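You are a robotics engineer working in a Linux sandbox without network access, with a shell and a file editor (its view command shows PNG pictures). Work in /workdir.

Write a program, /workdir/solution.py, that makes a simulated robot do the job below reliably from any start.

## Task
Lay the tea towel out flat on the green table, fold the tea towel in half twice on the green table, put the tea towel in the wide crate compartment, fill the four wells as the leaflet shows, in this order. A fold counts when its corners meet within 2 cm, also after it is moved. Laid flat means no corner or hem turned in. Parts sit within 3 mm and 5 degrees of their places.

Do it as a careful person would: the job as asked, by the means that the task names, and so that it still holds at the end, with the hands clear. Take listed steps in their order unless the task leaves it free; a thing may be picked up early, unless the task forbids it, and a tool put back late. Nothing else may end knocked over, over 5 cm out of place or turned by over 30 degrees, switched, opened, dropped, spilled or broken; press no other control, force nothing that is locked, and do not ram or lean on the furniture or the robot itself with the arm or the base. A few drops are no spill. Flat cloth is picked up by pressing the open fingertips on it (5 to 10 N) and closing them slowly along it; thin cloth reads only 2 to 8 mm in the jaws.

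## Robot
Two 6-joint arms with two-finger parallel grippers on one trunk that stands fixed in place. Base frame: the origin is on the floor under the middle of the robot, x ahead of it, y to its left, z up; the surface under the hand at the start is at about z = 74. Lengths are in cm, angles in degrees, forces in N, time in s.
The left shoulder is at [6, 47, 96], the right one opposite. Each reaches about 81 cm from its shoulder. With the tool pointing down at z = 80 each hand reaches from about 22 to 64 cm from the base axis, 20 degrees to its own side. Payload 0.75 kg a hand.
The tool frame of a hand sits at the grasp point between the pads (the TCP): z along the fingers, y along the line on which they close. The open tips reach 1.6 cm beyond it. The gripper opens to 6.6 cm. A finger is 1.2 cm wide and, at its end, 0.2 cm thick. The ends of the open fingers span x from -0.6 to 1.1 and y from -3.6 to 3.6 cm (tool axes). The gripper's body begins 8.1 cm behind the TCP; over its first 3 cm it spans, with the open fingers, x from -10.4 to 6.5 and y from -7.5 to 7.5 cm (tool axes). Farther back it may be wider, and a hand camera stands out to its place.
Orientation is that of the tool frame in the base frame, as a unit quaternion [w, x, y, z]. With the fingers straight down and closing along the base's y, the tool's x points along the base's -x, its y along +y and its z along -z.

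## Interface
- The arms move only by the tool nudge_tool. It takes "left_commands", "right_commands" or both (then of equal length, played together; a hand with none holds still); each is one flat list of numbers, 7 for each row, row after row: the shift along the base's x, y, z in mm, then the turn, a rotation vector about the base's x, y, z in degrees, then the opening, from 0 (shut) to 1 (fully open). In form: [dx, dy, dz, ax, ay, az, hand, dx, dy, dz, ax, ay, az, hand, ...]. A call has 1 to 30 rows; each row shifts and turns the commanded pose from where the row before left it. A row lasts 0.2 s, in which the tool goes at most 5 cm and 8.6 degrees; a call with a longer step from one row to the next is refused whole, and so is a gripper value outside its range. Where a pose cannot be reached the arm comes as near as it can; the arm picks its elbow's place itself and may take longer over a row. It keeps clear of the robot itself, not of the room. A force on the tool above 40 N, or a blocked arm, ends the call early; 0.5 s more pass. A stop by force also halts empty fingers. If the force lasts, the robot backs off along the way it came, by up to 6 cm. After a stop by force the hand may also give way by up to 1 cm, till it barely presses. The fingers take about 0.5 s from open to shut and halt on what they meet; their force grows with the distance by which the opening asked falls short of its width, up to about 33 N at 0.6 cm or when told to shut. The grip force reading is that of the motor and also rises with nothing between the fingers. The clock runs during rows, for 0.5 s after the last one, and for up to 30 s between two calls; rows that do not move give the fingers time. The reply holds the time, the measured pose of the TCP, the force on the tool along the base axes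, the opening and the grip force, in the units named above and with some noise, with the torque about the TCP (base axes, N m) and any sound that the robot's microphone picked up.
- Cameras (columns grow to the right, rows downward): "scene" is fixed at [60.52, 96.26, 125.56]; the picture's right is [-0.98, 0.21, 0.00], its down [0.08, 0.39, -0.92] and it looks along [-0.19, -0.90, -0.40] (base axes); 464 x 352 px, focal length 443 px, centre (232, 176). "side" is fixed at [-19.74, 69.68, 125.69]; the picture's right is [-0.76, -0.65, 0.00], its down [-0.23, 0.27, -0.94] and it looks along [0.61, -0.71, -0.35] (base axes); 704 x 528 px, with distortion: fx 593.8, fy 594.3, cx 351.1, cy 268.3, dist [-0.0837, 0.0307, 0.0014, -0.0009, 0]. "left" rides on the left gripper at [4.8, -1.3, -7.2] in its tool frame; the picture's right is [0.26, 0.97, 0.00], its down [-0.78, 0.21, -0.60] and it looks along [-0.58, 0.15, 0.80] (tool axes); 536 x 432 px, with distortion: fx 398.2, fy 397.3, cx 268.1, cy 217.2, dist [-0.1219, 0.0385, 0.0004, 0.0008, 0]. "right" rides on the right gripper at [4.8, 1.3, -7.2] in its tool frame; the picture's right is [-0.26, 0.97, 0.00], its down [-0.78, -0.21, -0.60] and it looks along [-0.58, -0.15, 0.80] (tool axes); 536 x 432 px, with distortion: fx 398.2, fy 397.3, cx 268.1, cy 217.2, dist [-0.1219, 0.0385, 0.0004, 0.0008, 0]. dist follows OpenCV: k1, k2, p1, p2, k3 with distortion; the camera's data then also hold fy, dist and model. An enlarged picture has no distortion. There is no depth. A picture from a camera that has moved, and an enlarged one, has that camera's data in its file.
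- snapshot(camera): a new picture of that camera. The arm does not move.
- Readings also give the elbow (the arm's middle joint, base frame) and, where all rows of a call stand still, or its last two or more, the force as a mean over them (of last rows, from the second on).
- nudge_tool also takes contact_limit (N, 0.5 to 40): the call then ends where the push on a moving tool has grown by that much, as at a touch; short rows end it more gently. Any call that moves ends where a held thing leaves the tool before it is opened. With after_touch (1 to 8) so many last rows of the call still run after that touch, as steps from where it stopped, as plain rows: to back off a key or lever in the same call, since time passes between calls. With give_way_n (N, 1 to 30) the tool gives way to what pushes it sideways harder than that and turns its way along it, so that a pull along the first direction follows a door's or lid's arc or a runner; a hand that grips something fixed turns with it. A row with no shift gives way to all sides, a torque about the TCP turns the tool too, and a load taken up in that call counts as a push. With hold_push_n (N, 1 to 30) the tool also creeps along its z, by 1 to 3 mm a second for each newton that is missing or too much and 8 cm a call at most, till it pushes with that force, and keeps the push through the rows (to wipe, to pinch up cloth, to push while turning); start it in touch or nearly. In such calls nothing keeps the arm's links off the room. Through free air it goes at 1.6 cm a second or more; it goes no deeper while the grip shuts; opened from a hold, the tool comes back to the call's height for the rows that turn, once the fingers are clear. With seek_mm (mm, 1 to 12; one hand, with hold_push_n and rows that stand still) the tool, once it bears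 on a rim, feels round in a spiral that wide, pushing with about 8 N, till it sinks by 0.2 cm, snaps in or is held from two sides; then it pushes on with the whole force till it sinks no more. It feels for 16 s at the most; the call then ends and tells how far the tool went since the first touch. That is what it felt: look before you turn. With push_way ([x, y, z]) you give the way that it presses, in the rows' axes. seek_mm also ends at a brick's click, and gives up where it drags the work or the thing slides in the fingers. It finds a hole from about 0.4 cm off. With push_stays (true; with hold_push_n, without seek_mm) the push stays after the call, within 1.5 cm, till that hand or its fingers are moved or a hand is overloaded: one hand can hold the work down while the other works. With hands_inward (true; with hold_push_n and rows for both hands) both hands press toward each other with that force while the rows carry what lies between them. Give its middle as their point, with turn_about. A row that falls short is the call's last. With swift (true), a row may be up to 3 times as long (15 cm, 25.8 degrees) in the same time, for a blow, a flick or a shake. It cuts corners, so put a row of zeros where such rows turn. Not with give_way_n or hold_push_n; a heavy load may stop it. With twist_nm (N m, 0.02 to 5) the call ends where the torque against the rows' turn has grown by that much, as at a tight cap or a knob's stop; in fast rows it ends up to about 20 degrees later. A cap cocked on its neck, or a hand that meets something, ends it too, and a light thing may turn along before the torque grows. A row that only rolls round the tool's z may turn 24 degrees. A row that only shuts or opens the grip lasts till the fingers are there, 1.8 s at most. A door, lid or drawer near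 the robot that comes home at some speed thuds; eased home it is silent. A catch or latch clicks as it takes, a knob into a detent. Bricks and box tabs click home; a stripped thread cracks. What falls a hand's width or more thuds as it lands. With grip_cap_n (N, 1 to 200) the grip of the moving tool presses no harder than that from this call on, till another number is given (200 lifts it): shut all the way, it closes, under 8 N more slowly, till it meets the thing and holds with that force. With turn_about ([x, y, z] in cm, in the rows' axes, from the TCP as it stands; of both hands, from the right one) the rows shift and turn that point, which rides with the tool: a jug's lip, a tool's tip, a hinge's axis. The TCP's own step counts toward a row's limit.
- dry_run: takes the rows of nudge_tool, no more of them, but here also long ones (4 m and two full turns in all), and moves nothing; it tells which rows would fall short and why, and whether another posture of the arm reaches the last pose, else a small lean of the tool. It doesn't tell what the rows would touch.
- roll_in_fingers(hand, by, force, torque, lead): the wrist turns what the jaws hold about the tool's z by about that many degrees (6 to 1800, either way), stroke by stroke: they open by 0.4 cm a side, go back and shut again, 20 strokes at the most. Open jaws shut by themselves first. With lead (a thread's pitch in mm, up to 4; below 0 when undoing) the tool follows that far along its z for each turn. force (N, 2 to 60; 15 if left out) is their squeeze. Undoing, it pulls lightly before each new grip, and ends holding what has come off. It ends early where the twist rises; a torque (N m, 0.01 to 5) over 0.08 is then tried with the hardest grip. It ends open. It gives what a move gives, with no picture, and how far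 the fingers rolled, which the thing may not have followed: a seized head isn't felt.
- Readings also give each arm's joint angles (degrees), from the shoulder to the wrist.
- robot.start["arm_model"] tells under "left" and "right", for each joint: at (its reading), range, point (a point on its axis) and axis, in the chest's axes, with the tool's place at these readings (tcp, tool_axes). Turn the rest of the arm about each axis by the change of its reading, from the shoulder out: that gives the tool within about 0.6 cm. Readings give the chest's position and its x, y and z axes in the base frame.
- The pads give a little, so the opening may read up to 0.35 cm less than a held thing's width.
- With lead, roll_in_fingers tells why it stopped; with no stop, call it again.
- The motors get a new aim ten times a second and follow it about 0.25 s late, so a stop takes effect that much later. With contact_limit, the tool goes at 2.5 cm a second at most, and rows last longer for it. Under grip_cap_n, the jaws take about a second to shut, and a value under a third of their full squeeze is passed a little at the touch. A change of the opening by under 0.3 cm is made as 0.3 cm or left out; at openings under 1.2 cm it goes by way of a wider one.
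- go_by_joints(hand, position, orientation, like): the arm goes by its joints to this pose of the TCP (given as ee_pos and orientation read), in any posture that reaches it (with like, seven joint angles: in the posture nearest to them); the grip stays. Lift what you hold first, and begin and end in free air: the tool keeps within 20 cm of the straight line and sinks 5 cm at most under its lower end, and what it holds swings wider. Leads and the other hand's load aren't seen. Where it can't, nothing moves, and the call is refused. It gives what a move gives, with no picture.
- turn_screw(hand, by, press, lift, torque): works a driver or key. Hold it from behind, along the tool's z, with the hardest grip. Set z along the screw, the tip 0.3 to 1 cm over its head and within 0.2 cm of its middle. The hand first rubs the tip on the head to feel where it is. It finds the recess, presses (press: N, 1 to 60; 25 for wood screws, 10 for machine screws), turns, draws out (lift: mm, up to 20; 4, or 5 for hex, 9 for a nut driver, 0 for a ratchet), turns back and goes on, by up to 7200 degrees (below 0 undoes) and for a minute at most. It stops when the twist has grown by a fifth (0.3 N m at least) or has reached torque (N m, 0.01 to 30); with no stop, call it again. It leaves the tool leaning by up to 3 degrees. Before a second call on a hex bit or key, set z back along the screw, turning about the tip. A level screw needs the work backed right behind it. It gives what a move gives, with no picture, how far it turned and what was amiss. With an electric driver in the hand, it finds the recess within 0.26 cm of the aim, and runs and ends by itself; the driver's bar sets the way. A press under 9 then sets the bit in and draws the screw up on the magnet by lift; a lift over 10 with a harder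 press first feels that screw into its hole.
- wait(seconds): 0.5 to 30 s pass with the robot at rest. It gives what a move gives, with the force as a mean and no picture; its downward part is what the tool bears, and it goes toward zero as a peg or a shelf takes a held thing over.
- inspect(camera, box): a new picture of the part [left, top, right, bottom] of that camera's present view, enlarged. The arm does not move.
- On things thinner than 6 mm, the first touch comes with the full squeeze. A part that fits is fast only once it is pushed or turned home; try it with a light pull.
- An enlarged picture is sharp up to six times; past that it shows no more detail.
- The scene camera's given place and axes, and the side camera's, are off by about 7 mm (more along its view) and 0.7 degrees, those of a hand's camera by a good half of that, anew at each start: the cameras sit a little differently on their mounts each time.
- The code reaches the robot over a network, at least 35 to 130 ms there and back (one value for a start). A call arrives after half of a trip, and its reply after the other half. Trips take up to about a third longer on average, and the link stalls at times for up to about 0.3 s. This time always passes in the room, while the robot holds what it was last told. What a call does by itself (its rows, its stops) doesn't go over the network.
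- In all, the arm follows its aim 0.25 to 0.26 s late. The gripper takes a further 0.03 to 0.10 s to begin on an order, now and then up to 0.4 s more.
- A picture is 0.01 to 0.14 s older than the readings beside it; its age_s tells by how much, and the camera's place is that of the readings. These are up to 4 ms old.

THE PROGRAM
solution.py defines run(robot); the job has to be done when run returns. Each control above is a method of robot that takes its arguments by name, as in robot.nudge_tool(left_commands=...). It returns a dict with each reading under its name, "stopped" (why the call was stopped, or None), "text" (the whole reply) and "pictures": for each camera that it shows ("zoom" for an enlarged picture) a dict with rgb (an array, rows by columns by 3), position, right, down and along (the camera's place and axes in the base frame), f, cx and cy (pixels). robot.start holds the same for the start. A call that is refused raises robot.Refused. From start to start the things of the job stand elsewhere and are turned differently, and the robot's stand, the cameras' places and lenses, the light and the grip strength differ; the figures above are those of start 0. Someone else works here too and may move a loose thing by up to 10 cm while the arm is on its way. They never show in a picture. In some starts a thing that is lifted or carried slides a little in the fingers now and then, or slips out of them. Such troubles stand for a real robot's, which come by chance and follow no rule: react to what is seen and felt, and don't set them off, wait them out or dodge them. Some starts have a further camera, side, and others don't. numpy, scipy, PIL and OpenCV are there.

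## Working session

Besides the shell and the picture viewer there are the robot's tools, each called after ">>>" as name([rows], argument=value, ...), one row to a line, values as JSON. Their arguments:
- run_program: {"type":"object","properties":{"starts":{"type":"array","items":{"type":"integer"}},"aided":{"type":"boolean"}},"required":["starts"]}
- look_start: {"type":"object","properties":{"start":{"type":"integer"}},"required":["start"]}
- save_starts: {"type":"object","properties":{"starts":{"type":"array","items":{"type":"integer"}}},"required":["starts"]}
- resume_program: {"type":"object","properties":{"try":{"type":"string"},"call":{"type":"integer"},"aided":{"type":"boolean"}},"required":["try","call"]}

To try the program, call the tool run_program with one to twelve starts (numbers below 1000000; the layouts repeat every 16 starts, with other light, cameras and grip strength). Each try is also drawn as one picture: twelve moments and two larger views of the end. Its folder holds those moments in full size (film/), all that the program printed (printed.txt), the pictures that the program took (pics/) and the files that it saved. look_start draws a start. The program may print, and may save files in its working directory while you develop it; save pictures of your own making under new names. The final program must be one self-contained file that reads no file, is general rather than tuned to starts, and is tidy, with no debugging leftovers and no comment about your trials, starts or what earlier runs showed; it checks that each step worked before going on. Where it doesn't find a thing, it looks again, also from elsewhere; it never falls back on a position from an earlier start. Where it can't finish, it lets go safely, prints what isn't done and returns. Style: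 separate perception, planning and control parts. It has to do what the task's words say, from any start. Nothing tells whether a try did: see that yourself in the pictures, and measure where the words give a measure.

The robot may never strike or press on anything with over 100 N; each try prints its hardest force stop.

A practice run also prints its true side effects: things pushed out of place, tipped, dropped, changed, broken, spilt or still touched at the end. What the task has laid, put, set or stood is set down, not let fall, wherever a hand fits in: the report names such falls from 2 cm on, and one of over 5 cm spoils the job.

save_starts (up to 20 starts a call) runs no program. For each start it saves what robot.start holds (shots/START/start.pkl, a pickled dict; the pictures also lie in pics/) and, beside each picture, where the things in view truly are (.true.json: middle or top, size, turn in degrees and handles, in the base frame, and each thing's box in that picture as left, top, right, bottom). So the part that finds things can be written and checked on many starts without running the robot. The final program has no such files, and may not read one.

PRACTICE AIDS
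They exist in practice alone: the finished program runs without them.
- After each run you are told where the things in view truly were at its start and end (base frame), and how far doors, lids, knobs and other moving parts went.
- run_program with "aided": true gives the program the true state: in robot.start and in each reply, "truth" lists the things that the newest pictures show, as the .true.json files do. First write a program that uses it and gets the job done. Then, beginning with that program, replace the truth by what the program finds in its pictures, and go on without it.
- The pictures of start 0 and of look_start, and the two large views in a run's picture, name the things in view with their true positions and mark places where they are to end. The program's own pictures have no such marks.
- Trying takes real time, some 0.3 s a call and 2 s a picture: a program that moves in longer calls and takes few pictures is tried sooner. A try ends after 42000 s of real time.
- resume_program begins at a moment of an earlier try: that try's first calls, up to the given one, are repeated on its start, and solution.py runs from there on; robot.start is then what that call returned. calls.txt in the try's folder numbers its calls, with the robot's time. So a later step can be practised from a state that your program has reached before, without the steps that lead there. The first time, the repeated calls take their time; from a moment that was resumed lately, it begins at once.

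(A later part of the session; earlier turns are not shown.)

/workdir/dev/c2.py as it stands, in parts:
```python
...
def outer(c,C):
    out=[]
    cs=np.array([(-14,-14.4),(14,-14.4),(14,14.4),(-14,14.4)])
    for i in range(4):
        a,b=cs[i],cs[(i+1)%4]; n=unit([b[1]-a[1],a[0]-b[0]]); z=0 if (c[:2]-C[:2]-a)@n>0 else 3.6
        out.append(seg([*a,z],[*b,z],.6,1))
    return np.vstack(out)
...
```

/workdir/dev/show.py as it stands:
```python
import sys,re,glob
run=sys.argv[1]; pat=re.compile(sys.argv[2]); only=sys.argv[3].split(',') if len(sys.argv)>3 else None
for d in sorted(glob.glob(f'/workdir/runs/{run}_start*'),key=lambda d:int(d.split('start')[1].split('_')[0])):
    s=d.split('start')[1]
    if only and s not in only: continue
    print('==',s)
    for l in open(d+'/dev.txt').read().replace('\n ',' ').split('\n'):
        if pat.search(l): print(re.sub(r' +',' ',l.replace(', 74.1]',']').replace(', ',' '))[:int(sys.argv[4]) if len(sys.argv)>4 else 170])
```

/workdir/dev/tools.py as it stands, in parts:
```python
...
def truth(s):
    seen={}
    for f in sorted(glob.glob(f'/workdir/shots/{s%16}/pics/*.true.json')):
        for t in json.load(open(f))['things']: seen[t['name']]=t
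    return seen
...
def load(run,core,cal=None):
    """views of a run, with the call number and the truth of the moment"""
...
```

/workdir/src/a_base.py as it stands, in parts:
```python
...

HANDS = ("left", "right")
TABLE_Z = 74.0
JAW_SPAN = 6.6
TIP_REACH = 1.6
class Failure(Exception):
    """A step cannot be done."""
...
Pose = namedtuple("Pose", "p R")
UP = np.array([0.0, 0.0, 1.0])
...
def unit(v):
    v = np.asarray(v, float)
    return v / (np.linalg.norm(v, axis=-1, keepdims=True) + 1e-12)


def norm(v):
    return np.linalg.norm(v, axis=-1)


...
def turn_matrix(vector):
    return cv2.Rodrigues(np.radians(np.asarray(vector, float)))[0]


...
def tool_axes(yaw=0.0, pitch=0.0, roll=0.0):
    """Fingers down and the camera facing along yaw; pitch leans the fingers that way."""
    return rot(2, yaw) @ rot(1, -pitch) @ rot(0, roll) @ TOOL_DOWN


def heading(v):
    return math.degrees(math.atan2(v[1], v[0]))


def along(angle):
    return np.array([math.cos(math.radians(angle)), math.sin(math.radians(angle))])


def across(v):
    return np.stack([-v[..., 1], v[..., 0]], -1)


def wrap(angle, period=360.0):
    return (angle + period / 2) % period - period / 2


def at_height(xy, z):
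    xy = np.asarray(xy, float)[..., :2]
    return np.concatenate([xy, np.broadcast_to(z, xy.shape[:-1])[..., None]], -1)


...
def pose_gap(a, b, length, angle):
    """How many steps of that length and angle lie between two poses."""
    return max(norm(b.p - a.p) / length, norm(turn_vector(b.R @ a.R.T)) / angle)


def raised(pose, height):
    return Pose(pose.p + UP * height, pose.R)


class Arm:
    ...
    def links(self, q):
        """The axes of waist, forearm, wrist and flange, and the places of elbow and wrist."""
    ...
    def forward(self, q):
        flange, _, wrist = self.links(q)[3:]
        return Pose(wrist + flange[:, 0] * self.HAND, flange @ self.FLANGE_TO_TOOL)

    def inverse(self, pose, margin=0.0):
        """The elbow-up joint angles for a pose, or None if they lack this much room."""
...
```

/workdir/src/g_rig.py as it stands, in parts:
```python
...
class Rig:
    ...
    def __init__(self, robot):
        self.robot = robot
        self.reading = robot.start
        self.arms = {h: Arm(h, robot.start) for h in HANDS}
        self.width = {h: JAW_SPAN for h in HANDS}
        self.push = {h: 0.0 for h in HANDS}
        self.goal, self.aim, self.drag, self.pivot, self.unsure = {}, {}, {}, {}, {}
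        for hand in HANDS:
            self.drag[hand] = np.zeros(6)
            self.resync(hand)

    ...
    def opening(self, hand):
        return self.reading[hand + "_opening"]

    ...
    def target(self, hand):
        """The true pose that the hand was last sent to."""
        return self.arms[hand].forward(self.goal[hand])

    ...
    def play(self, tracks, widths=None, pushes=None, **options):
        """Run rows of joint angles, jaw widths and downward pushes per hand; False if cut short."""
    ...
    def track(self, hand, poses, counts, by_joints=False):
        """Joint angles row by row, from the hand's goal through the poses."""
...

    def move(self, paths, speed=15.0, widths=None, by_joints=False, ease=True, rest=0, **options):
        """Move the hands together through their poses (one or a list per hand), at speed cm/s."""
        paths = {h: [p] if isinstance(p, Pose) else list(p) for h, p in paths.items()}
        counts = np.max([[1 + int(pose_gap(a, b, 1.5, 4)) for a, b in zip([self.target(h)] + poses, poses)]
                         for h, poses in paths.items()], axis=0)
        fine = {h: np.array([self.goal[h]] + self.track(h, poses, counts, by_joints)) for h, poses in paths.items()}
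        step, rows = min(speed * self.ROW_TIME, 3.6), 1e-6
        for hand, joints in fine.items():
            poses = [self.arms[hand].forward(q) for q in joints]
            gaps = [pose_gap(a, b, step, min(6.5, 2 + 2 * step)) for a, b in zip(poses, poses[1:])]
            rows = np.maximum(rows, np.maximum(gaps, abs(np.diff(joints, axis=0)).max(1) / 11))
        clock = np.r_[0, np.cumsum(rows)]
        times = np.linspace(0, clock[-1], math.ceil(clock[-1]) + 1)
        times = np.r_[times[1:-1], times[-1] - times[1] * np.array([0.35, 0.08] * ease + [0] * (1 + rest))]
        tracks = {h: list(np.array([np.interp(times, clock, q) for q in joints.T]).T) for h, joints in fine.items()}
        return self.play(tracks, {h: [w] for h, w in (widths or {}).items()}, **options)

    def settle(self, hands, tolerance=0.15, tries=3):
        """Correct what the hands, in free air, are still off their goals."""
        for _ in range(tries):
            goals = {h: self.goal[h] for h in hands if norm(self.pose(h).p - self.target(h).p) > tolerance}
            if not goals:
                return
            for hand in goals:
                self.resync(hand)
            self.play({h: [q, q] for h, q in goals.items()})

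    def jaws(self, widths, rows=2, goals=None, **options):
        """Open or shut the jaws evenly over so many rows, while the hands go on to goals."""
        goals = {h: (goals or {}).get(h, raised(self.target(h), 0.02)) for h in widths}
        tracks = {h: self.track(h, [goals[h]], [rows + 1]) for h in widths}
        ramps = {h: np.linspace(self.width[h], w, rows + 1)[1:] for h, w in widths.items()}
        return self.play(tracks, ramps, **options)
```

View /workdir/view/a.png

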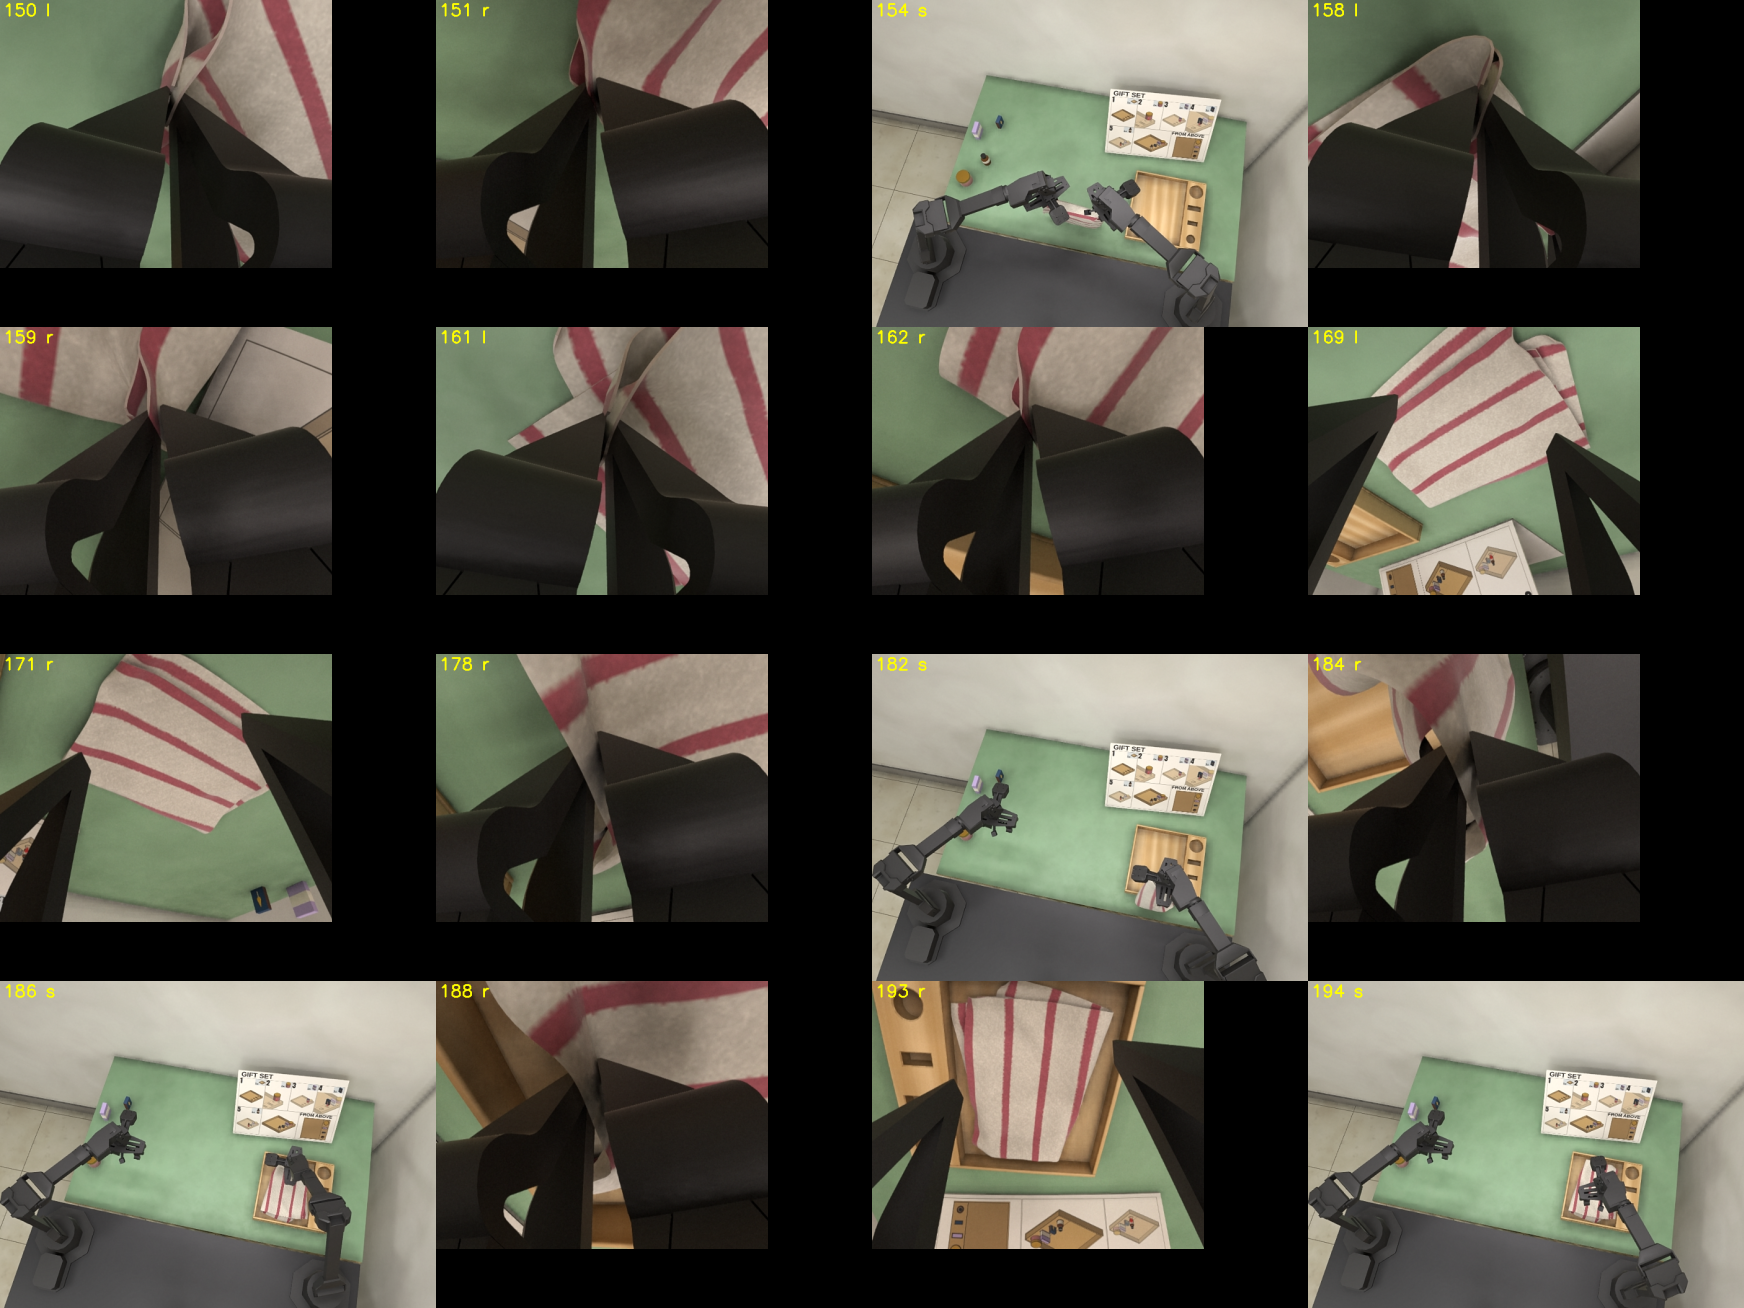

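```bash
cd /workdir/dev; grep -n "def " e8.py e9.py; sed -n '/def fold(/,/^def main/p' e9.py | cut -c1-260 | head -40; python3 show.py 009 'fold|GAP' '' 150 | head -30;  python3 show.py 010 'fold|GAP' '' 150 | head -40
```

```text
e8.py:1:def sure(g,make,hands):
e8.py:10:def cpinch(g,h,i,out,k):
e8.py:14:def main(robot):
e9.py:1:def sure(g,make,hands):
e9.py:10:def corners(g): return np.array(g.robot.truth['tea towel']['own_corners'])[:,:2]
e9.py:11:def cpinch(g,h,i,out,k):
e9.py:15:def edge(g,h,e,out,inner,w,want=None):
e9.py:17:def main(robot):
e9.py:45:    def make(h,k):
e9.py:50:    def target(h,C):
e9.py:62:    def make(h,k):
e9.py:75:    def make(h,k):
```

```bash
cd /workdir/dev; sed -n '40,72p' e9.py | cut -c1-240; ls ../runs | grep -E '^00[89]|^010'; python3 show.py 009 ' open ' '' 120 | tail -22
```

```text
    if G2['left']['n']@along(45)<0: G2['left']['n']=-G2['left']['n']
    hang_lay(g,G2,{'left':180,'right':e+90},span,29.5,y,x0,x1)
    C=overview(g,'lay2',(42,y)); robot.say('FLAT CALL',robot.n)
    # fold 1
    v=K%4; inner,w,side=[(3,4.3,2),(4,5.5,2.5),(5.7,5,2),(3.6,5,0)][v]; robot.say('FOLD1 variant',v)
    def make(h,k):
        C=corners(g); a,b=(3,0) if h=='left' else (0,3); u=unit(C[b]-C[a]); out=heading(u)+90*s[h]
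        if v==3: return plan_pinch(g,h,C[a],out+45*s[h],inner=inner+.3*k,outer=1.4,swing=0,want=-45*s[h])
        return edge(g,h,C[a]+u*(side+.3*k),out,inner+.3*k,w+.3*k,-90*s[h])
    G=sure(g,make,HANDS); C=tw(g,'gripped'); robot.say('GRIP1 CALL',robot.n)
    def target(h,C):
        a,b,c=(2,1,3) if h=='left' else (1,2,0); u=unit(C[b]-C[a]); inw=across(u)*s[h]
        return C[a]+(u*side+inw*G[h]['inner'] if v<3 else (u+inw)*inner*.707)
    spin={h:G[h]['yaw']+(0 if v<3 else 90*s[h]*(-1 if abs(G[h]['yaw'])<90 else 1)) for h in G}; p0={h:g.target(h).p[:2] for h in G}; L=15-(inner if v<3 else 2.5)
    g.move({h:[upright(g,h,at_height(p0[h]+(target(h,C)-p0[h])*t,75.7+z*L),G[h]['yaw']+(spin[h]-G[h]['yaw'])*t/.8) for t,z in((.12,.35),(.3,.68),(.5,.85),(.65,.72),(.8,.5))] for h in G},speed=10,by_joints=True)
    [g.look(h) for h in G]; C=tw(g,'over')
    g.move({h:upright(g,h,at_height(target(h,C),76.6),spin[h]) for h in G},speed=7); report(g,'fold1'); [g.look(h) for h in G]; tw(g,'held1')
    g.jaws({h:6 for h in G},4); g.move({h:raised(g.target(h),11) for h in G},speed=10,widths={h:6.6 for h in G}); [g.look(h) for h in G]; C=tw(g,'FOLD1'); robot.say('GAP1',C[0]-C[1],C[3]-C[2])
    C=overview(g,'fold1',(35,y)); robot.say('FOLD1 CALL',robot.n)
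    # fold 2
    f=K%3; inner,w,side=[(3.2,4.6,7.5),(4,5.5,5),(6.2,5.5,7)][f]; robot.say('FOLD2 variant',f)
    g.move({'right':viewing_pose('right',(33,-10,74),30,tool_axes(20,5,25))},by_joints=True,ease=False)
    def make(h,k):
        C=corners(g); u=unit(C[1]-C[2]); c=(C[2]+C[3])/2
        return edge(g,h,c+across(u)*side,heading(-u),inner+.3*k,w+.3*k,0)
    G=sure(g,make,['left']); h='left'; g.move({h:raised(g.target(h),4)}); g.look(h); C=tw(g,'gripped2'); robot.say('GRIP2 CALL',robot.n); u=unit(C[2]-C[1])*0+along(G[h]['yaw']+90)
    end=lambda C:(C[0]+C[1])/2+u*G[h]['inner']-across(u)*side
    p0=g.target(h).p[:2]; L=22.5-inner
    g.move({'right':Pose(np.array([40,-38,98.]),tool_axes(30))},by_joints=True,ease=False)
    g.move({h:[upright(g,h,at_height(p0+(end(C)-p0)*t,75.7+z*L),G[h]['yaw']) for t,z in((.15,.45),(.3,.68),(.5,.85),(.65,.7),(.85,.35))]},speed=10,by_joints=True); g.look(h); C=tw(g,'over2')
    g.move({h:upright(g,h,at_height(end(C),77.2),G[h]['yaw'])},speed=7); report(g,'fold2'); g.look(h); tw(g,'held2')
    g.jaws({h:6.4},4); g.move({h:upright(g,h,g.target(h).p+[0,2,11],G[h]['yaw'])},speed=10,widths={h:6.6}); g.look(h); C=tw(g,'FOLD2'); robot.say('GAP2',C-C[1])
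    g.move({'left':Pose(np.array([36,28,100.]),tool_axes(0)),'right':viewing_pose('right',(34,-4,74),34,tool_axes(40,5))},by_joints=True); g.look('right'); robot.say('FOLD2 CALL',robot.n)
008_start5
009_start15
009_start3
009_start5
010_start15
010_start3
010_start5
```

```bash
cd /workdir/dev; python3 show.py 009 'variant|FOLD|held|GAP|lay2' '' 150; python3 - <<'E'
import pickle
for s in (3,5,15):
    L=pickle.load(open(f'/workdir/runs/009_start{s}/log.pkl','rb')); print(s,[(i,kw['camera'][0]) for i,(n,kw,r) in enumerate(L) if n=='snapshot' and kw['camera'] in('left','right') and i>45])
E
```

```text
3 []
5 []
15 []
```

```bash
cd /workdir/dev; python3 show.py 010 'variant|FOLD|held|GAP|lay2' '' 150; python3 - <<'E'
import pickle
for s in (3,5,15):
    L=pickle.load(open(f'/workdir/runs/010_start{s}/log.pkl','rb')); print(s,[(i,kw['camera'][0]) for i,(n,kw,r) in enumerate(L) if n=='snapshot' and kw['camera'] in('left','right') and i>45])
E
```

```text
3 [(69, 'l'), (70, 'r'), (111, 'l'), (112, 'r'), (123, 'l'), (124, 'r'), (160, 'l'), (161, 'r')]
5 [(47, 'l'), (48, 'r'), (76, 'l'), (77, 'r'), (118, 'l'), (119, 'r'), (130, 'l'), (131, 'r'), (167, 'l'), (168, 'r')]
15 [(46, 'r'), (74, 'l'), (75, 'r'), (116, 'l'), (117, 'r'), (128, 'l'), (129, 'r'), (165, 'l'), (166, 'r')]
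```

```bash
cd /workdir/dev; for s in 3 5 15; do echo == $s; grep -v NOTE ../runs/010_start$s/dev.txt | tr -s ' ' | grep -E '^\[(1[0-9][0-9]|[6-9][0-9]) ' | grep -iE ' open |gap|vari' | cut -c1-150 | tail -9; done; cat ../runs/010_start3/printed.txt | tail -5; sed -n '/fold/,$p' e8.py | cut -c1-220 | head -20
```

```text
== 3
[84 167s] after open 0.99 top 75.1 [[55.5, -16.1, 74.1], [25.2, -15.7, 74.1], [24.2, 29.1, 74.4], [55.5, 29.1, 74.3]]
[94 203s] after open 0.98 top 75.0 [[55.8, -15.1, 74.1], [25.3, -14.4, 74.1], [25.2, 30.5, 74.3], [56.3, 30.0, 74.2]]
[104 226s] after open 0.97 top 75.2 [[54.8, -15.9, 74.1], [24.5, -15.0, 74.1], [25.7, 29.7, 74.2], [55.8, 29.1, 74.2]]
[116 246s] after open 0.96 top 75.6 [[53.9, -15.6, 74.1], [24.3, -14.3, 74.1], [25.5, 30.1, 74.1], [54.8, 29.8, 74.2]]
[128 262s] after open 0.96 top 75.6 [[54.0, -15.2, 74.1], [24.4, -14.6, 74.1], [24.7, 30.5, 74.2], [54.4, 29.8, 74.2]]
[138 278s] after open 0.95 top 75.4 [[53.4, -15.1, 74.1], [24.5, -14.3, 74.1], [25.2, 30.6, 74.1], [54.4, 30.1, 74.2]]
[148 294s] after open 0.97 top 75.2 [[54.0, -15.5, 74.1], [24.5, -15.0, 74.1], [24.5, 29.7, 74.2], [54.5, 29.6, 74.2]]
[158 326s] after open 0.96 top 74.9 [[54.5, -14.1, 74.1], [24.9, -14.1, 74.1], [24.7, 30.6, 74.2], [54.9, 30.7, 74.1]]
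[162 329s] end open 0.96 top 74.9 [[54.5, -14.1, 74.1], [24.9, -14.1, 74.1], [24.7, 30.6, 74.2], [54.9, 30.7, 74.1]]
== 5
[91 187s] after open 0.98 top 75.3 [[56.0, -18.7, 74.1], [25.4, -16.7, 74.1], [26.1, 27.6, 74.1], [56.3, 26.5, 74.1]]
[101 209s] after open 0.97 top 75.3 [[56.2, -19.6, 74.1], [25.6, -17.3, 74.1], [26.4, 26.8, 74.1], [56.4, 25.5, 74.1]]
[111 232s] after open 0.97 top 75.1 [[56.2, -18.9, 74.1], [25.7, -16.9, 74.1], [26.6, 27.6, 74.1], [56.6, 25.7, 74.1]]
[123 252s] after open 0.97 top 75.2 [[55.6, -18.7, 74.1], [25.6, -16.8, 74.1], [26.5, 27.2, 74.1], [56.3, 26.5, 74.1]]
[135 273s] after open 0.96 top 75.5 [[55.8, -18.1, 74.1], [25.6, -17.1, 74.1], [26.6, 27.8, 74.1], [56.1, 26.3, 74.1]]
[145 303s] after open 0.96 top 75.5 [[54.6, -20.2, 74.1], [25.8, -19.1, 74.1], [25.6, 25.6, 74.1], [55.8, 25.2, 74.2]]
[155 317s] after open 0.96 top 75.1 [[55.0, -19.8, 74.1], [25.6, -18.7, 74.1], [25.3, 25.4, 74.1], [55.3, 25.7, 74.1]]
[165 348s] after open 0.97 top 75.1 [[55.9, -18.2, 74.1], [25.9, -17.8, 74.1], [26.2, 26.9, 74.1], [55.7, 27.1, 74.1]]
[169 351s] end open 0.97 top 75.1 [[55.9, -18.2, 74.1], [25.9, -17.8, 74.1], [26.2, 26.9, 74.1], [55.7, 27.1, 74.1]]
== 15
[89 218s] after open 0.95 top 75.0 [[53.3, -13.2, 74.1], [23.1, -13.1, 74.1], [20.5, 31.2, 74.1], [45.5, 26.0, 74.1]]
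[99 239s] after open 0.96 top 75.1 [[53.3, -14.5, 74.1], [23.0, -13.4, 74.1], [21.0, 30.6, 74.1], [45.9, 25.0, 74.1]]
[109 263s] after open 0.96 top 75.1 [[54.2, -14.5, 74.1], [23.5, -14.6, 74.1], [21.0, 29.8, 74.1], [45.8, 24.5, 74.1]]
[121 280s] after open 0.95 top 75.0 [[54.1, -14.7, 74.1], [24.9, -13.2, 74.1], [21.1, 29.3, 74.1], [46.0, 24.4, 74.1]]
[133 306s] after open 0.91 top 75.6 [[54.5, -15.8, 74.1], [25.2, -13.6, 74.1], [22.7, 29.4, 74.1], [45.4, 22.0, 74.1]]
[143 322s] after open 0.92 top 76.1 [[52.4, -18.1, 74.1], [25.1, -14.7, 74.1], [22.4, 28.6, 74.1], [46.2, 21.1, 74.1]]
[153 356s] after open 0.93 top 75.9 [[52.5, -17.3, 74.1], [24.6, -13.8, 74.1], [22.7, 29.2, 74.1], [46.6, 21.8, 74.1]]
[163 390s] after open 0.93 top 76.2 [[54.0, -14.6, 74.1], [25.0, -12.8, 74.1], [22.9, 30.4, 74.1], [46.0, 23.9, 74.1]]
[167 393s] end open 0.93 top 76.2 [[54.0, -14.6, 74.1], [25.0, -12.8, 74.1], [22.9, 30.4, 74.1], [46.0, 23.9, 74.1]]
```

```bash
cd /workdir/dev; python3 show.py 011 'FOLD. variant|GAP|FOLD1 open|held1' '' 130 | head -70
```

```text
(no output)
```

```bash
cd /workdir/dev; ls ../runs/011_start3/ ../runs/011_start3/film | head -30; for s in 3 5 19 21 35 37 51 53 67 69 83 85; do echo == $s; grep -v NOTE ../runs/011_start$s/dev.txt | tr -s ' ' | grep -E 'variant|GAP1|FOLD1 open' | cut -c1-140; done
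```

```text
../runs/011_start3/:
cal.pkl
calls.txt
dev.txt
film
film.png
log.pkl
pics
printed.txt
solution.py

../runs/011_start3/film:
00_0s.png
01_19s.png
02_32s.png
03_50s.png
04_63s.png
05_76s.png
06_93s.png
07_104s.png
08_119s.png
09_132s.png
10_141s.png
11_158s.png
== 3
[80 140s 591r] FOLD1 variant 0
== 5
[80 150s 616r] FOLD1 variant 1
[100 174s 739r] FOLD1 open 0.49 top 76.5 [[33.6, -10.1, 76.5], [29.7, -10.4, 74.1], [28.4, 34.1, 74.1], [34.5, 32.2, 75.4]]
[100 174s 739r] GAP1 [3.9 0.3] [ 6.1 -1.9]
[104 178s 750r] FOLD2 variant 1
[127 217s 1014r] MOVE variant 0
== 19
[87 153s 690r] FOLD1 variant 2
[107 189s 911r] FOLD1 open 0.52 top 77.6 [[37.3, -9.4, 75.3], [30.4, -9.4, 74.1], [26.9, 34.4, 74.1], [33.2, 34.5, 77.6]]
[107 189s 911r] GAP1 [6.9 0. ] [6.3 0.1]
[111 192s 920r] FOLD2 variant 2
[134 229s 1158r] MOVE variant 0
== 21
== 35
[80 135s 536r] FOLD1 variant 0
[100 167s 714r] FOLD1 open 0.53 top 75.8 [[31.5, -11.2, 75.5], [30.5, -11.6, 74.1], [27.9, 32.5, 74.1], [31.4, 32.8, 75.1]]
[100 167s 714r] GAP1 [1. 0.4] [3.5 0.3]
[104 170s 722r] FOLD2 variant 1
[127 201s 893r] MOVE variant 1
== 37
[80 142s 562r] FOLD1 variant 1
[100 181s 803r] FOLD1 open 0.48 top 76.7 [[34.0, -9.9, 76.4], [29.8, -10.0, 74.1], [28.3, 34.7, 74.1], [28.7, 30.8, 74.5]]
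[100 181s 803r] GAP1 [4.2 0.1] [ 0.4 -3.9]
[104 184s 811r] FOLD2 variant 2
[126 221s 1064r] MOVE variant 1
== 51
[80 139s 561r] FOLD1 variant 2
[100 170s 768r] FOLD1 open 0.51 top 76.5 [[37.6, -10.0, 75.6], [31.5, -10.4, 74.1], [28.5, 33.6, 74.1], [34.9, 34.1, 76.4]]
[100 170s 768r] GAP1 [6.1 0.4] [6.4 0.5]
[104 174s 776r] FOLD2 variant 0
[127 206s 939r] MOVE variant 2
== 53
[88 154s 646r] FOLD1 variant 3
[116 198s 901r] FOLD1 open 0.48 top 76.4 [[38.1, -10.4, 75.6], [32.5, -13.0, 74.1], [29.4, 31.2, 74.3], [29.5, 29.9, 75.2]]
[116 198s 901r] GAP1 [5.6 2.6] [ 0.1 -1.3]
[120 203s 914r] FOLD2 variant 1
[143 240s 1164r] MOVE variant 2
== 67
[87 160s 753r] FOLD1 variant 0
[107 195s 946r] FOLD1 open 0.49 top 76.6 [[33.5, -9.9, 75.6], [30.6, -9.8, 74.3], [23.4, 33.7, 74.2], [31.2, 31.4, 75.7]]
[107 195s 946r] GAP1 [ 2.9 -0.1] [ 7.8 -2.3]
[111 199s 957r] FOLD2 variant 2
[133 231s 1149r] MOVE variant 2
== 69
[80 140s 556r] FOLD1 variant 1
[100 172s 748r] FOLD1 open 0.5 top 76.3 [[27.9, -10.1, 74.6], [29.7, -11.4, 74.1], [30.0, 33.5, 74.2], [32.5, 33.8, 76.3]]
[100 172s 748r] GAP1 [-1.8 1.3] [2.5 0.3]
[104 175s 755r] FOLD2 variant 0
[126 206s 912r] MOVE variant 0
== 83
[80 135s 579r] FOLD1 variant 2
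[100 163s 735r] FOLD1 open 0.52 top 77.1 [[37.2, -9.8, 75.5], [31.3, -10.0, 74.1], [26.5, 33.3, 74.1], [34.6, 34.1, 76.9]]
[100 163s 735r] GAP1 [5.9 0.2] [8.1 0.8]
[104 166s 743r] FOLD2 variant 1
[127 199s 955r] MOVE variant 1
== 85
[80 143s 591r] FOLD1 variant 3
[100 185s 814r] FOLD1 open 0.5 top 75.9 [[27.8, -9.1, 75.5], [29.4, -11.0, 74.1], [29.1, 33.3, 74.1], [29.6, 31.9, 75.9]]
[100 185s 814r] GAP1 [-1.6 1.9] [ 0.5 -1.4]
[104 190s 826r] FOLD2 variant 2
[127 231s 1088r] MOVE variant 2
```

```bash
cd /workdir/dev; python3 - <<'E'
from tools import *
for s in range(16):
    T=truth(s)
    L=[t for n,t in T.items() if 'leaf' in n or 'easel' in n]
    c=T['gift crate']
    print(s,'crate',c['centre'][:2],[(t['name'][:7],t['centre'],t['size'],t['yaw']) for t in L], 'towel',np.round(T['tea towel']['own_corners'],0).astype(int).tolist())
print(list(T)); print(T['tea towel'])
E
```

```text
0 crate [42.0, -44.0] [] towel [[43, 6, 74], [51, 5, 74], [61, 6, 74], [52, -19, 74]]
1 crate [42.0, -49.0] [('leaflet', [70.7, -44.4, 87.3], [42.0, 19.3, 26.5], -80.0)] towel [[36, -2, 74], [44, -1, 74], [52, 3, 74], [53, -24, 74]]Traceback (most recent call last):
  File "<stdin>", line 5, in <module>
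KeyError: 'gift crate'
```

```bash
cd /workdir/dev; python3 - <<'E'
from tools import *
import os
for s in range(16):
    T=truth(s)
    for d in glob.glob(f'/workdir/runs/0*_start{s}')[:3]:
        if os.path.exists(d+'/log.pkl') and d.split('/')[-1][:3] in('005','011'):
            for n,kw,r in pickle.load(open(d+'/log.pkl','rb'))[:45]:
                for t in r.get('truth',[]): T.setdefault(t['name'],t)
    L=T.get('leaflet'); c=T.get('gift crate')
    print(s,c and c['centre'][:2],L and (L['centre'][:2],L['yaw']), np.round(T['tea towel']['own_corners'],0).astype(int)[:,:2].tolist(),[np.round(T[n]['centre'][:2]).astype(int).tolist() for n in('candle tin','wax melt bar','blue matchbox','small oil bottle') if n in T])
print(T['tea towel'])
E
```

```text
0 [42.0, -44.0] ([76.6, -42.9], -89.0) [[43, 6], [51, 5], [61, 6], [52, -19]] [[72, 29], [50, 12], [52, 36], [40, 24]]
1 [42.0, -49.0] ([70.7, -44.4], -80.0) [[36, -2], [44, -1], [52, 3], [53, -24]] [[58, 1], [54, 16], [40, 17], [34, 25]]
2 [42.0, -34.0] ([72.6, -39.8], -85.0) [[38, 15], [43, 10], [56, 0], [33, -11]] [[48, 20], [69, 24], [48, 50], [30, 22]]
3 [42.0, -34.0] ([74.0, -25.0], -84.0) [[34, 12], [42, 11], [56, 14], [47, -12]] [[44, 35], [59, 25], [29, 26], [48, 43]]
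4 [42.0, -44.0] ([71.5, -48.3], -78.0) [[41, 10], [47, 5], [61, -3], [38, -13]] [[64, 16], [56, 17], [51, 39], [30, 7]]
5 None None [[38, 19], [47, 19], [60, 20], [50, -6]] [[59, 48], [28, 35], [41, 22], [34, 41]]
6 [42.0, -44.0] None [[39, 3], [45, -3], [58, -9], [33, -22]] [[33, 11], [48, 15], [60, 23], [54, 32]]
7 [42.0, -44.0] None [[46, 12], [52, 7], [59, 3], [42, -10]] [[39, 13], [36, 34], [31, 23], [69, 21]]
8 [47.0, -49.0] ([78.4, -52.2], -88.0) [[40, 0], [48, 0], [61, 2], [50, -24]] [[47, 8], [56, 18], [30, 5], [58, 26]]
9 [42.0, -44.0] ([71.6, -34.4], -88.0) [[41, 9], [47, 5], [60, 2], [38, -14]] [[52, 22], [45, 36], [31, 7], [27, 30]]
10 [42.0, -44.0] ([76.3, -41.7], -92.0) [[44, 5], [53, 3], [63, 4], [55, -19]] [[48, 35], [49, 20], [61, 36], [26, 8]]
11 None None [[39, 8], [47, 3], [62, 2], [46, -18]] [[68, 17], [49, 26], [38, 23], [24, 27]]
12 [42.0, -44.0] ([72.5, -44.2], -92.0) [[38, 11], [46, 9], [58, 9], [51, -14]] [[55, 26], [32, 29], [45, 37], [40, 17]]
13 [47.0, -49.0] ([80.2, -45.5], -81.0) [[42, -6], [50, -8], [63, -7], [51, -31]] [[61, 4], [51, 18], [30, 14], [44, 36]]
14 [42.0, -54.0] ([67.7, -57.9], -89.0) [[42, -5], [49, -10], [59, -13], [40, -28]] [[42, 28], [38, 6], [49, 9], [29, 15]]
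15 [42.0, -44.0] ([77.4, -35.6], -87.0) [[33, 3], [44, 3], [58, 9], [48, -17]] [[55, 39], [32, 27], [32, 8], [50, 16]]
{'name': 'tea towel', 'centre': [45.0, -0.8, 76.0], 'corners': [[33.0, 2.9, 74.1], [47.9, -17.4, 74.1], [59.3, 2.7, 74.8], [57.9, 8.6, 76.3]], 'top_z': 80.7, 'own_corners': [[33.0, 2.9, 74.1], [43.7, 3.4, 74.1], [57.9, 8.6, 76.3], [47.9, -17.4, 74.1]], 'lies_open': 0.29, 'box': [263, 201, 359, 306]}
```

```bash
cd /workdir; cp src/f_plan.py dev/f_plan_old.py; cp src/g_rig.py dev/g_rig_old.py
cat > src/f_plan.py <<'E'


# ======================================================================================
# Planning
# ======================================================================================

CAMERA_PLACE = {"left": np.array([4.8, -1.3, -7.2]), "right": np.array([4.8, 1.3, -7.2])}
# The line of sight through the middle of the gap that the open fingers leave.
CAMERA_SIGHT = {"left": unit([-0.46, 0.15, 0.89]), "right": unit([-0.46, -0.15, 0.89])}
FINGERTIP = np.array([0.25, 0.0, TIP_REACH])
CRUISE_Z = 87.0
HOME = {h: Pose(np.array([33.0, 38.0 * SIDE[h], 100.0]), tool_axes()) for h in HANDS}


def viewing_pose(hand, target, distance, R):
    return Pose(np.asarray(target, float) - R @ (CAMERA_SIGHT[hand] * distance + CAMERA_PLACE[hand]), R)


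# Looks over the whole table from varied postures: x and y looked at, distance, yaw, pitch, roll.
SURVEY = {
    "left": [(42, 32, 46, 0, -18, 0), (62, 34, 46, 15, 4, 0), (58, 14, 46, -20, 8, -14), (48, 26, 30, -95, 0, 10),
             (38, 14, 36, -50, -22, 6), (46, -2, 40, -25, -2, -16), (48, 0, 32, -60, 8, 0), (46, -4, 44, -95, -4, 18),
             (44, -36, 60, -75, 26, 8), (62, -26, 56, -50, 30, -10)],
    "right": [(48, -6, 44, 25, 0, 16), (46, -8, 32, 45, 10, 0), (48, -8, 42, 75, 0, -6), (44, -34, 30, 80, -6, -14),
              (44, -46, 36, 50, -14, 10), (46, -44, 44, 0, -10, 0), (46, -48, 40, -40, -4, -14), (44, -46, 28, 10, 0, -14),
              (66, -42, 44, 0, 26, 0), (62, -34, 46, 10, 16, 14)],
}


def survey_poses():
    return [{h: viewing_pose(h, (x, y, TABLE_Z + 2), distance, tool_axes(*angles))
             for h, (x, y, distance, *angles) in zip(HANDS, looks)} for looks in zip(*(SURVEY[h] for h in HANDS))]


def tip_pose(tip, R):
    return Pose(np.asarray(tip, float) - R @ FINGERTIP, R)


def tip_of(pose):
    return pose.p + pose.R @ FINGERTIP


def reaching(arm, tip, R, margin=3.0):
    """The fingertips at a point, the tool leaned from the axes R as little as reach demands."""
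    axis = at_height(-across(unit((tip - arm.shoulder)[:2])), 0.0)
    for lean in range(0, 100, 2):
        pose = tip_pose(tip, turn_matrix(axis * lean) @ R)
        if arm.inverse(pose, margin) is not None:
            return pose
    raise Failure(f"the {arm.hand} hand cannot reach {np.round(tip)}")


# ---- keeping clear

class Block:
    """An obstacle: a box on the table whose near face may lean back."""

    def __init__(self, centre, yaw, half, top, slope=0.0):
        u, v, foot = at_height(along(yaw), 0.0), at_height(along(yaw + 90), 0.0), at_height(centre, TABLE_Z)
        self.normals = np.array([u, v, -v, unit(UP * slope - u), UP])
        faces = [foot + u * half[0], foot + v * half[1], foot - v * half[1], foot - u * half[0], UP * top]
        self.offsets = (self.normals * faces).sum(1)

    def distance(self, points):
        return (points @ self.normals.T - self.offsets).max(-1)


STAND = Block((0, 0), 0, (20, 100), 83.0)
# Balls that cover the gripper's body: x, y, z in the tool frame, and radius.
GRIPPER_BALLS = np.array([(0, 5.3, -10, 2.6), (0, -5.3, -10, 2.6), (0, 0, -11, 3.6), (-7.2, 0, -10.5, 3.3),
                          (-7.5, 0, -13.5, 3.3), (4.6, 0, -9, 2.6), (0, 0, -15.5, 4), (0, 0, -20, 4)])


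def arm_balls(arm, q, width):
    """Centres and radii of balls that cover a hand and its forearm."""
    tool, (elbow, wrist) = arm.forward(q), arm.links(q)[4:]
    fingers = [(0.25, side * (width / 2 + h / 4), TIP_REACH - h, 0.6 + h / 4) for side in (1, -1) for h in (0.7, 2, 4, 6.5)]
    local = np.vstack([fingers, GRIPPER_BALLS])
    forearm = wrist + np.outer([0.2, 0.4, 0.6, 0.8], elbow - wrist)
    return np.vstack([tool.p + local[:, :3] @ tool.R.T, forearm]), np.r_[local[:, 3], [3.6] * 4]


def gap_to_blocks(balls, blocks):
    return min((block.distance(balls[0]) - balls[1]).min() for block in blocks)


def gap_between(a, b):
    return (norm(a[0][:, None] - b[0]) - a[1][:, None] - b[1]).min()


def joint_tracks(routes):
    """Fine steps through each hand's list of joint angles, with the hands in step."""
    counts = 1 + np.max([abs(np.diff(route, axis=0)).max(1) for route in routes.values()], axis=0) // 3
    times = np.concatenate([[0]] + [i + np.arange(1, n + 1) / n for i, n in enumerate(counts)])
    return {h: np.array([np.interp(times, np.arange(len(route)), q) for q in np.transpose(route)]).T
            for h, route in routes.items()}


def plan_travel(arms, now, ends, blocks):
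    """Joint tracks, stage by stage, that take hands over the things and past each other."""
    def over(hand, q, z):
        pose = arms[hand].forward(q)
        if pose.p[2] >= z:
            return q
        return arms[hand].inverse(reaching(arms[hand], tip_of(raised(pose, z - pose.p[2])), pose.R, -2), -2)

    def expand(stages, z):
        state, tracks, least = dict(now), [], 9.0
        for stage in stages:
            routes = {h: [state[h], over(h, state[h], z), over(h, q, z), q] for h, q in stage.items()}
            tracks.append(joint_tracks(routes))
            for i in range(2, len(next(iter(tracks[-1].values()))), 2):
                state.update({h: track[i] for h, track in tracks[-1].items()})
                balls = {h: arm_balls(arms[h], state[h], JAW_SPAN) for h in HANDS}
                least = min([least, gap_between(*balls.values())] + [gap_to_blocks(balls[h], blocks) for h in stage
                                                                    if balls[h][0][0, 2] > CRUISE_Z - 4])
            state.update(stage)
        return least, tracks

    home = {h: arms[h].inverse(HOME[h]) for h in HANDS}
    singly = [{h: q} for h, q in ends.items()]
    aside = [{h: home[h]} for h in HANDS]
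    orders = [[ends], singly, singly[::-1]] if len(ends) == 2 else [[ends], [dict(home, **ends)]]
    orders += [[step, ends] for step in aside] + [[home, ends], aside + singly, aside[::-1] + singly[::-1]]
    best = (-math.inf, None)
    for z, stages in itertools.product((CRUISE_Z, CRUISE_Z + 8), orders):
        best = max(best, expand(stages, z), key=lambda plan: round(plan[0], 1))
        if best[0] >= 1.0:
            break
    if best[0] < -1.0:
        raise Failure("there is no free way for the hands")
    return best[1]


# ---- pinching and carrying cloth

class Pinch:
    """One fingertip stands on the cloth at a spot; the other sweeps the hem up against it."""

    def __init__(self, arm, spot, out, width, yaw, pitch, layers=1, sweep=1.0):
        self.arm, self.spot, self.out, self.width, self.yaw, self.pitch = arm, spot, out, width, yaw, pitch
        self.step, self.sweep = 0.1 * layers * (layers > 1), sweep
        self.turn = 0.0

    def pose(self, width, z):
        """The hand with the jaws that wide and the outer fingertip at the height z."""
        slope = self.step / max(width + 0.2, 1.5)
        R = turn_matrix(at_height(across(self.out), 0.0) * math.degrees(math.asin(slope))) @ tool_axes(self.yaw, self.pitch)
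        middle = self.spot + self.out * (self.width - self.sweep * (self.width - width)) / 2
        return tip_pose(at_height(middle, z + (width / 2 + 0.1) * slope + 0.6 * abs(R[2, 0])), R)

    def carried(self, tip, turn=None):
        """The hand with the pinched spot at a point, turned about the vertical since the pinch."""
        return reaching(self.arm, tip, tool_axes(self.yaw + (self.turn if turn is None else turn)))


def pinch_options(arm, spot, out, width, blocks, turn=0.0, **kind):
    """The ways to make a pinch that is later turned by so much, with their costs."""
    bearing = heading(spot - arm.shoulder[:2])
    for flip in (90, -90):
        yaw = bearing + wrap(heading(out) + flip - bearing)
        for pitch in sorted(range(-36, 46, 3), key=abs):
            pinch = Pinch(arm, spot, out, width, yaw, pitch, **kind)
            joints = [arm.inverse(pinch.pose(w, TABLE_Z + z), 2) for w, z in ((width, 0), (width, 2.5), (0.4, 0), (0.4, 2.5))]
            if all(q is not None for q in joints) and gap_to_blocks(arm_balls(arm, joints[0], width), blocks) > 0.5:
                roll = max(abs(yaw - bearing), abs(yaw + turn - bearing))
                yield abs(pitch) + 0.1 * roll + 2 * max(0, roll - 135), pinch
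                break
E
python3 - <<'E'
import re
s=open('/workdir/src/a_base.py').read()
s=s.replace('HANDS = ("left", "right")\n','HANDS = ("left", "right")\nSIDE = {"left": 1, "right": -1}\n')
open('/workdir/src/a_base.py','w').write(s)
s=open('/workdir/src/g_rig.py').read()
a=s.index('    def move(self'); b=s.index('    def settle(')
s=s[:a]+'''    def follow(self, fine, speed, widths=None, ease=True, rest=0, **options):
        """Run finely stepped joint tracks, the faster hand at speed cm/s."""
        step, rows = min(speed * self.ROW_TIME, 3.6), 1e-6
        for hand, joints in fine.items():
            poses = [self.arms[hand].forward(q) for q in joints]
            gaps = [pose_gap(a, b, step, min(6.5, 2 + 2 * step)) for a, b in zip(poses, poses[1:])]
            rows = np.maximum(rows, np.maximum(gaps, abs(np.diff(joints, axis=0)).max(1) / 11))
        clock = np.r_[0, np.cumsum(rows)]
        times = np.linspace(0, clock[-1], math.ceil(clock[-1]) + 1)
        times = np.r_[times[1:-1], times[-1] - times[1] * np.array([0.35, 0.08] * ease + [0] * (1 + rest))]
        tracks = {h: list(np.array([np.interp(times, clock, q) for q in joints.T]).T) for h, joints in fine.items()}
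        return self.play(tracks, {h: [w] for h, w in (widths or {}).items()}, **options)

    def move(self, paths, speed=15.0, by_joints=False, **options):
        """Move the hands together through their poses (one or a list per hand)."""
        paths = {h: [p] if isinstance(p, Pose) else list(p) for h, p in paths.items()}
        counts = np.max([[1 + int(pose_gap(a, b, 1.5, 4)) for a, b in zip([self.target(h)] + poses, poses)]
                         for h, poses in paths.items()], axis=0)
        fine = {h: np.array([self.goal[h]] + self.track(h, poses, counts, by_joints)) for h, poses in paths.items()}
        return self.follow(fine, speed, **options)

    def travel(self, goals, widths=None, speed=20.0, ease=True):
        """Take hands to poses by a free way; a hand that is in the way goes home."""
        ends = {h: self.arms[h].inverse(pose, -2) for h, pose in goals.items()}
        if any(q is None for q in ends.values()):
            raise Failure("a hand cannot reach its goal")
        stages = plan_travel(self.arms, self.goal, ends, self.blocks)
        for stage in stages:
            last = stage is stages[-1]
            if not self.follow(stage, speed, widths, ease and last) and not last:
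                raise Failure("a hand was stopped on its way")

'''+s[b:]
s=s.replace("        self.width = {h: JAW_SPAN","        self.blocks = [STAND]\n        self.width = {h: JAW_SPAN")
s+='''
    # ---- cloth

    def pinch(self, pinches, push=7.0, rows=6):
        """Press the fingertips down, shut them along the table and lift; returns the hands that hold."""
        z = TABLE_Z + 0.2
        self.travel({h: k.pose(k.width, z + 2.3) for h, k in pinches.items()},
                    {h: k.width for h, k in pinches.items()}, ease=False)
        self.move({h: k.pose(k.width, z + 1.2) for h, k in pinches.items()}, 8)
        self.settle(pinches, 0.2, 2)
        down = {h: k.pose(k.width, z) for h, k in pinches.items()}
        self.play({h: self.track(h, [pose, pose], [3, 3]) for h, pose in down.items()}, None,
                  {h: [0, 0, 0, push / 2, push] for h in down})
        level = {h: z + np.clip(self.pose(h).p[2] - pose.p[2], -0.5, 0.8) for h, pose in down.items()}
        widths = {h: [*np.linspace(k.width, 0, rows + 1), 0, 0] for h, k in pinches.items()}
        tracks = {h: self.track(h, [k.pose(max(0.4, w), level[h]) for w in [k.width] + widths[h][:-1]], [1] * (rows + 3))
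                  for h, k in pinches.items()}
        self.play(tracks, widths, {h: [push] for h in pinches})
        self.move({h: k.pose(0.4, z + 2.5) for h, k in pinches.items()}, 7, ease=False)
        return [h for h in pinches if self.holds_cloth(h)]

    def holds_cloth(self, hand):
        return self.opening(hand) > 0.07

    def carry(self, pinches, stations, speed=12.0, **options):
        """Take pinched cloth through stations, each of which gives per hand a point and a turn."""
        paths = {h: [k.carried(*station[h]) for station in stations] for h, k in pinches.items()}
        for hand, pinch in pinches.items():
            pinch.turn = stations[-1][hand][1]
        return self.move(paths, speed, by_joints=True, **options)

    def let_go(self, pinches, width=3.5, rise=5.0):
        """Open the outer fingers only, and rise."""
        outs = {h: at_height(along(heading(k.out) + k.turn), 0.0) for h, k in pinches.items()}
        tips = {h: tip_of(self.target(h)) + outs[h] * (width / 2 - 0.2) for h in pinches}
        self.jaws({h: width for h in pinches}, 4, {h: k.carried(tips[h]) for h, k in pinches.items()})
        self.move({h: k.carried(tips[h] + UP * rise) for h, k in pinches.items()}, 10, ease=False)
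'''
open('/workdir/src/g_rig.py','w').write(s)
E
sed -i 's/\[-600:\]/[-250:]/' dev/devkit.py
```

```text
(no output)
```

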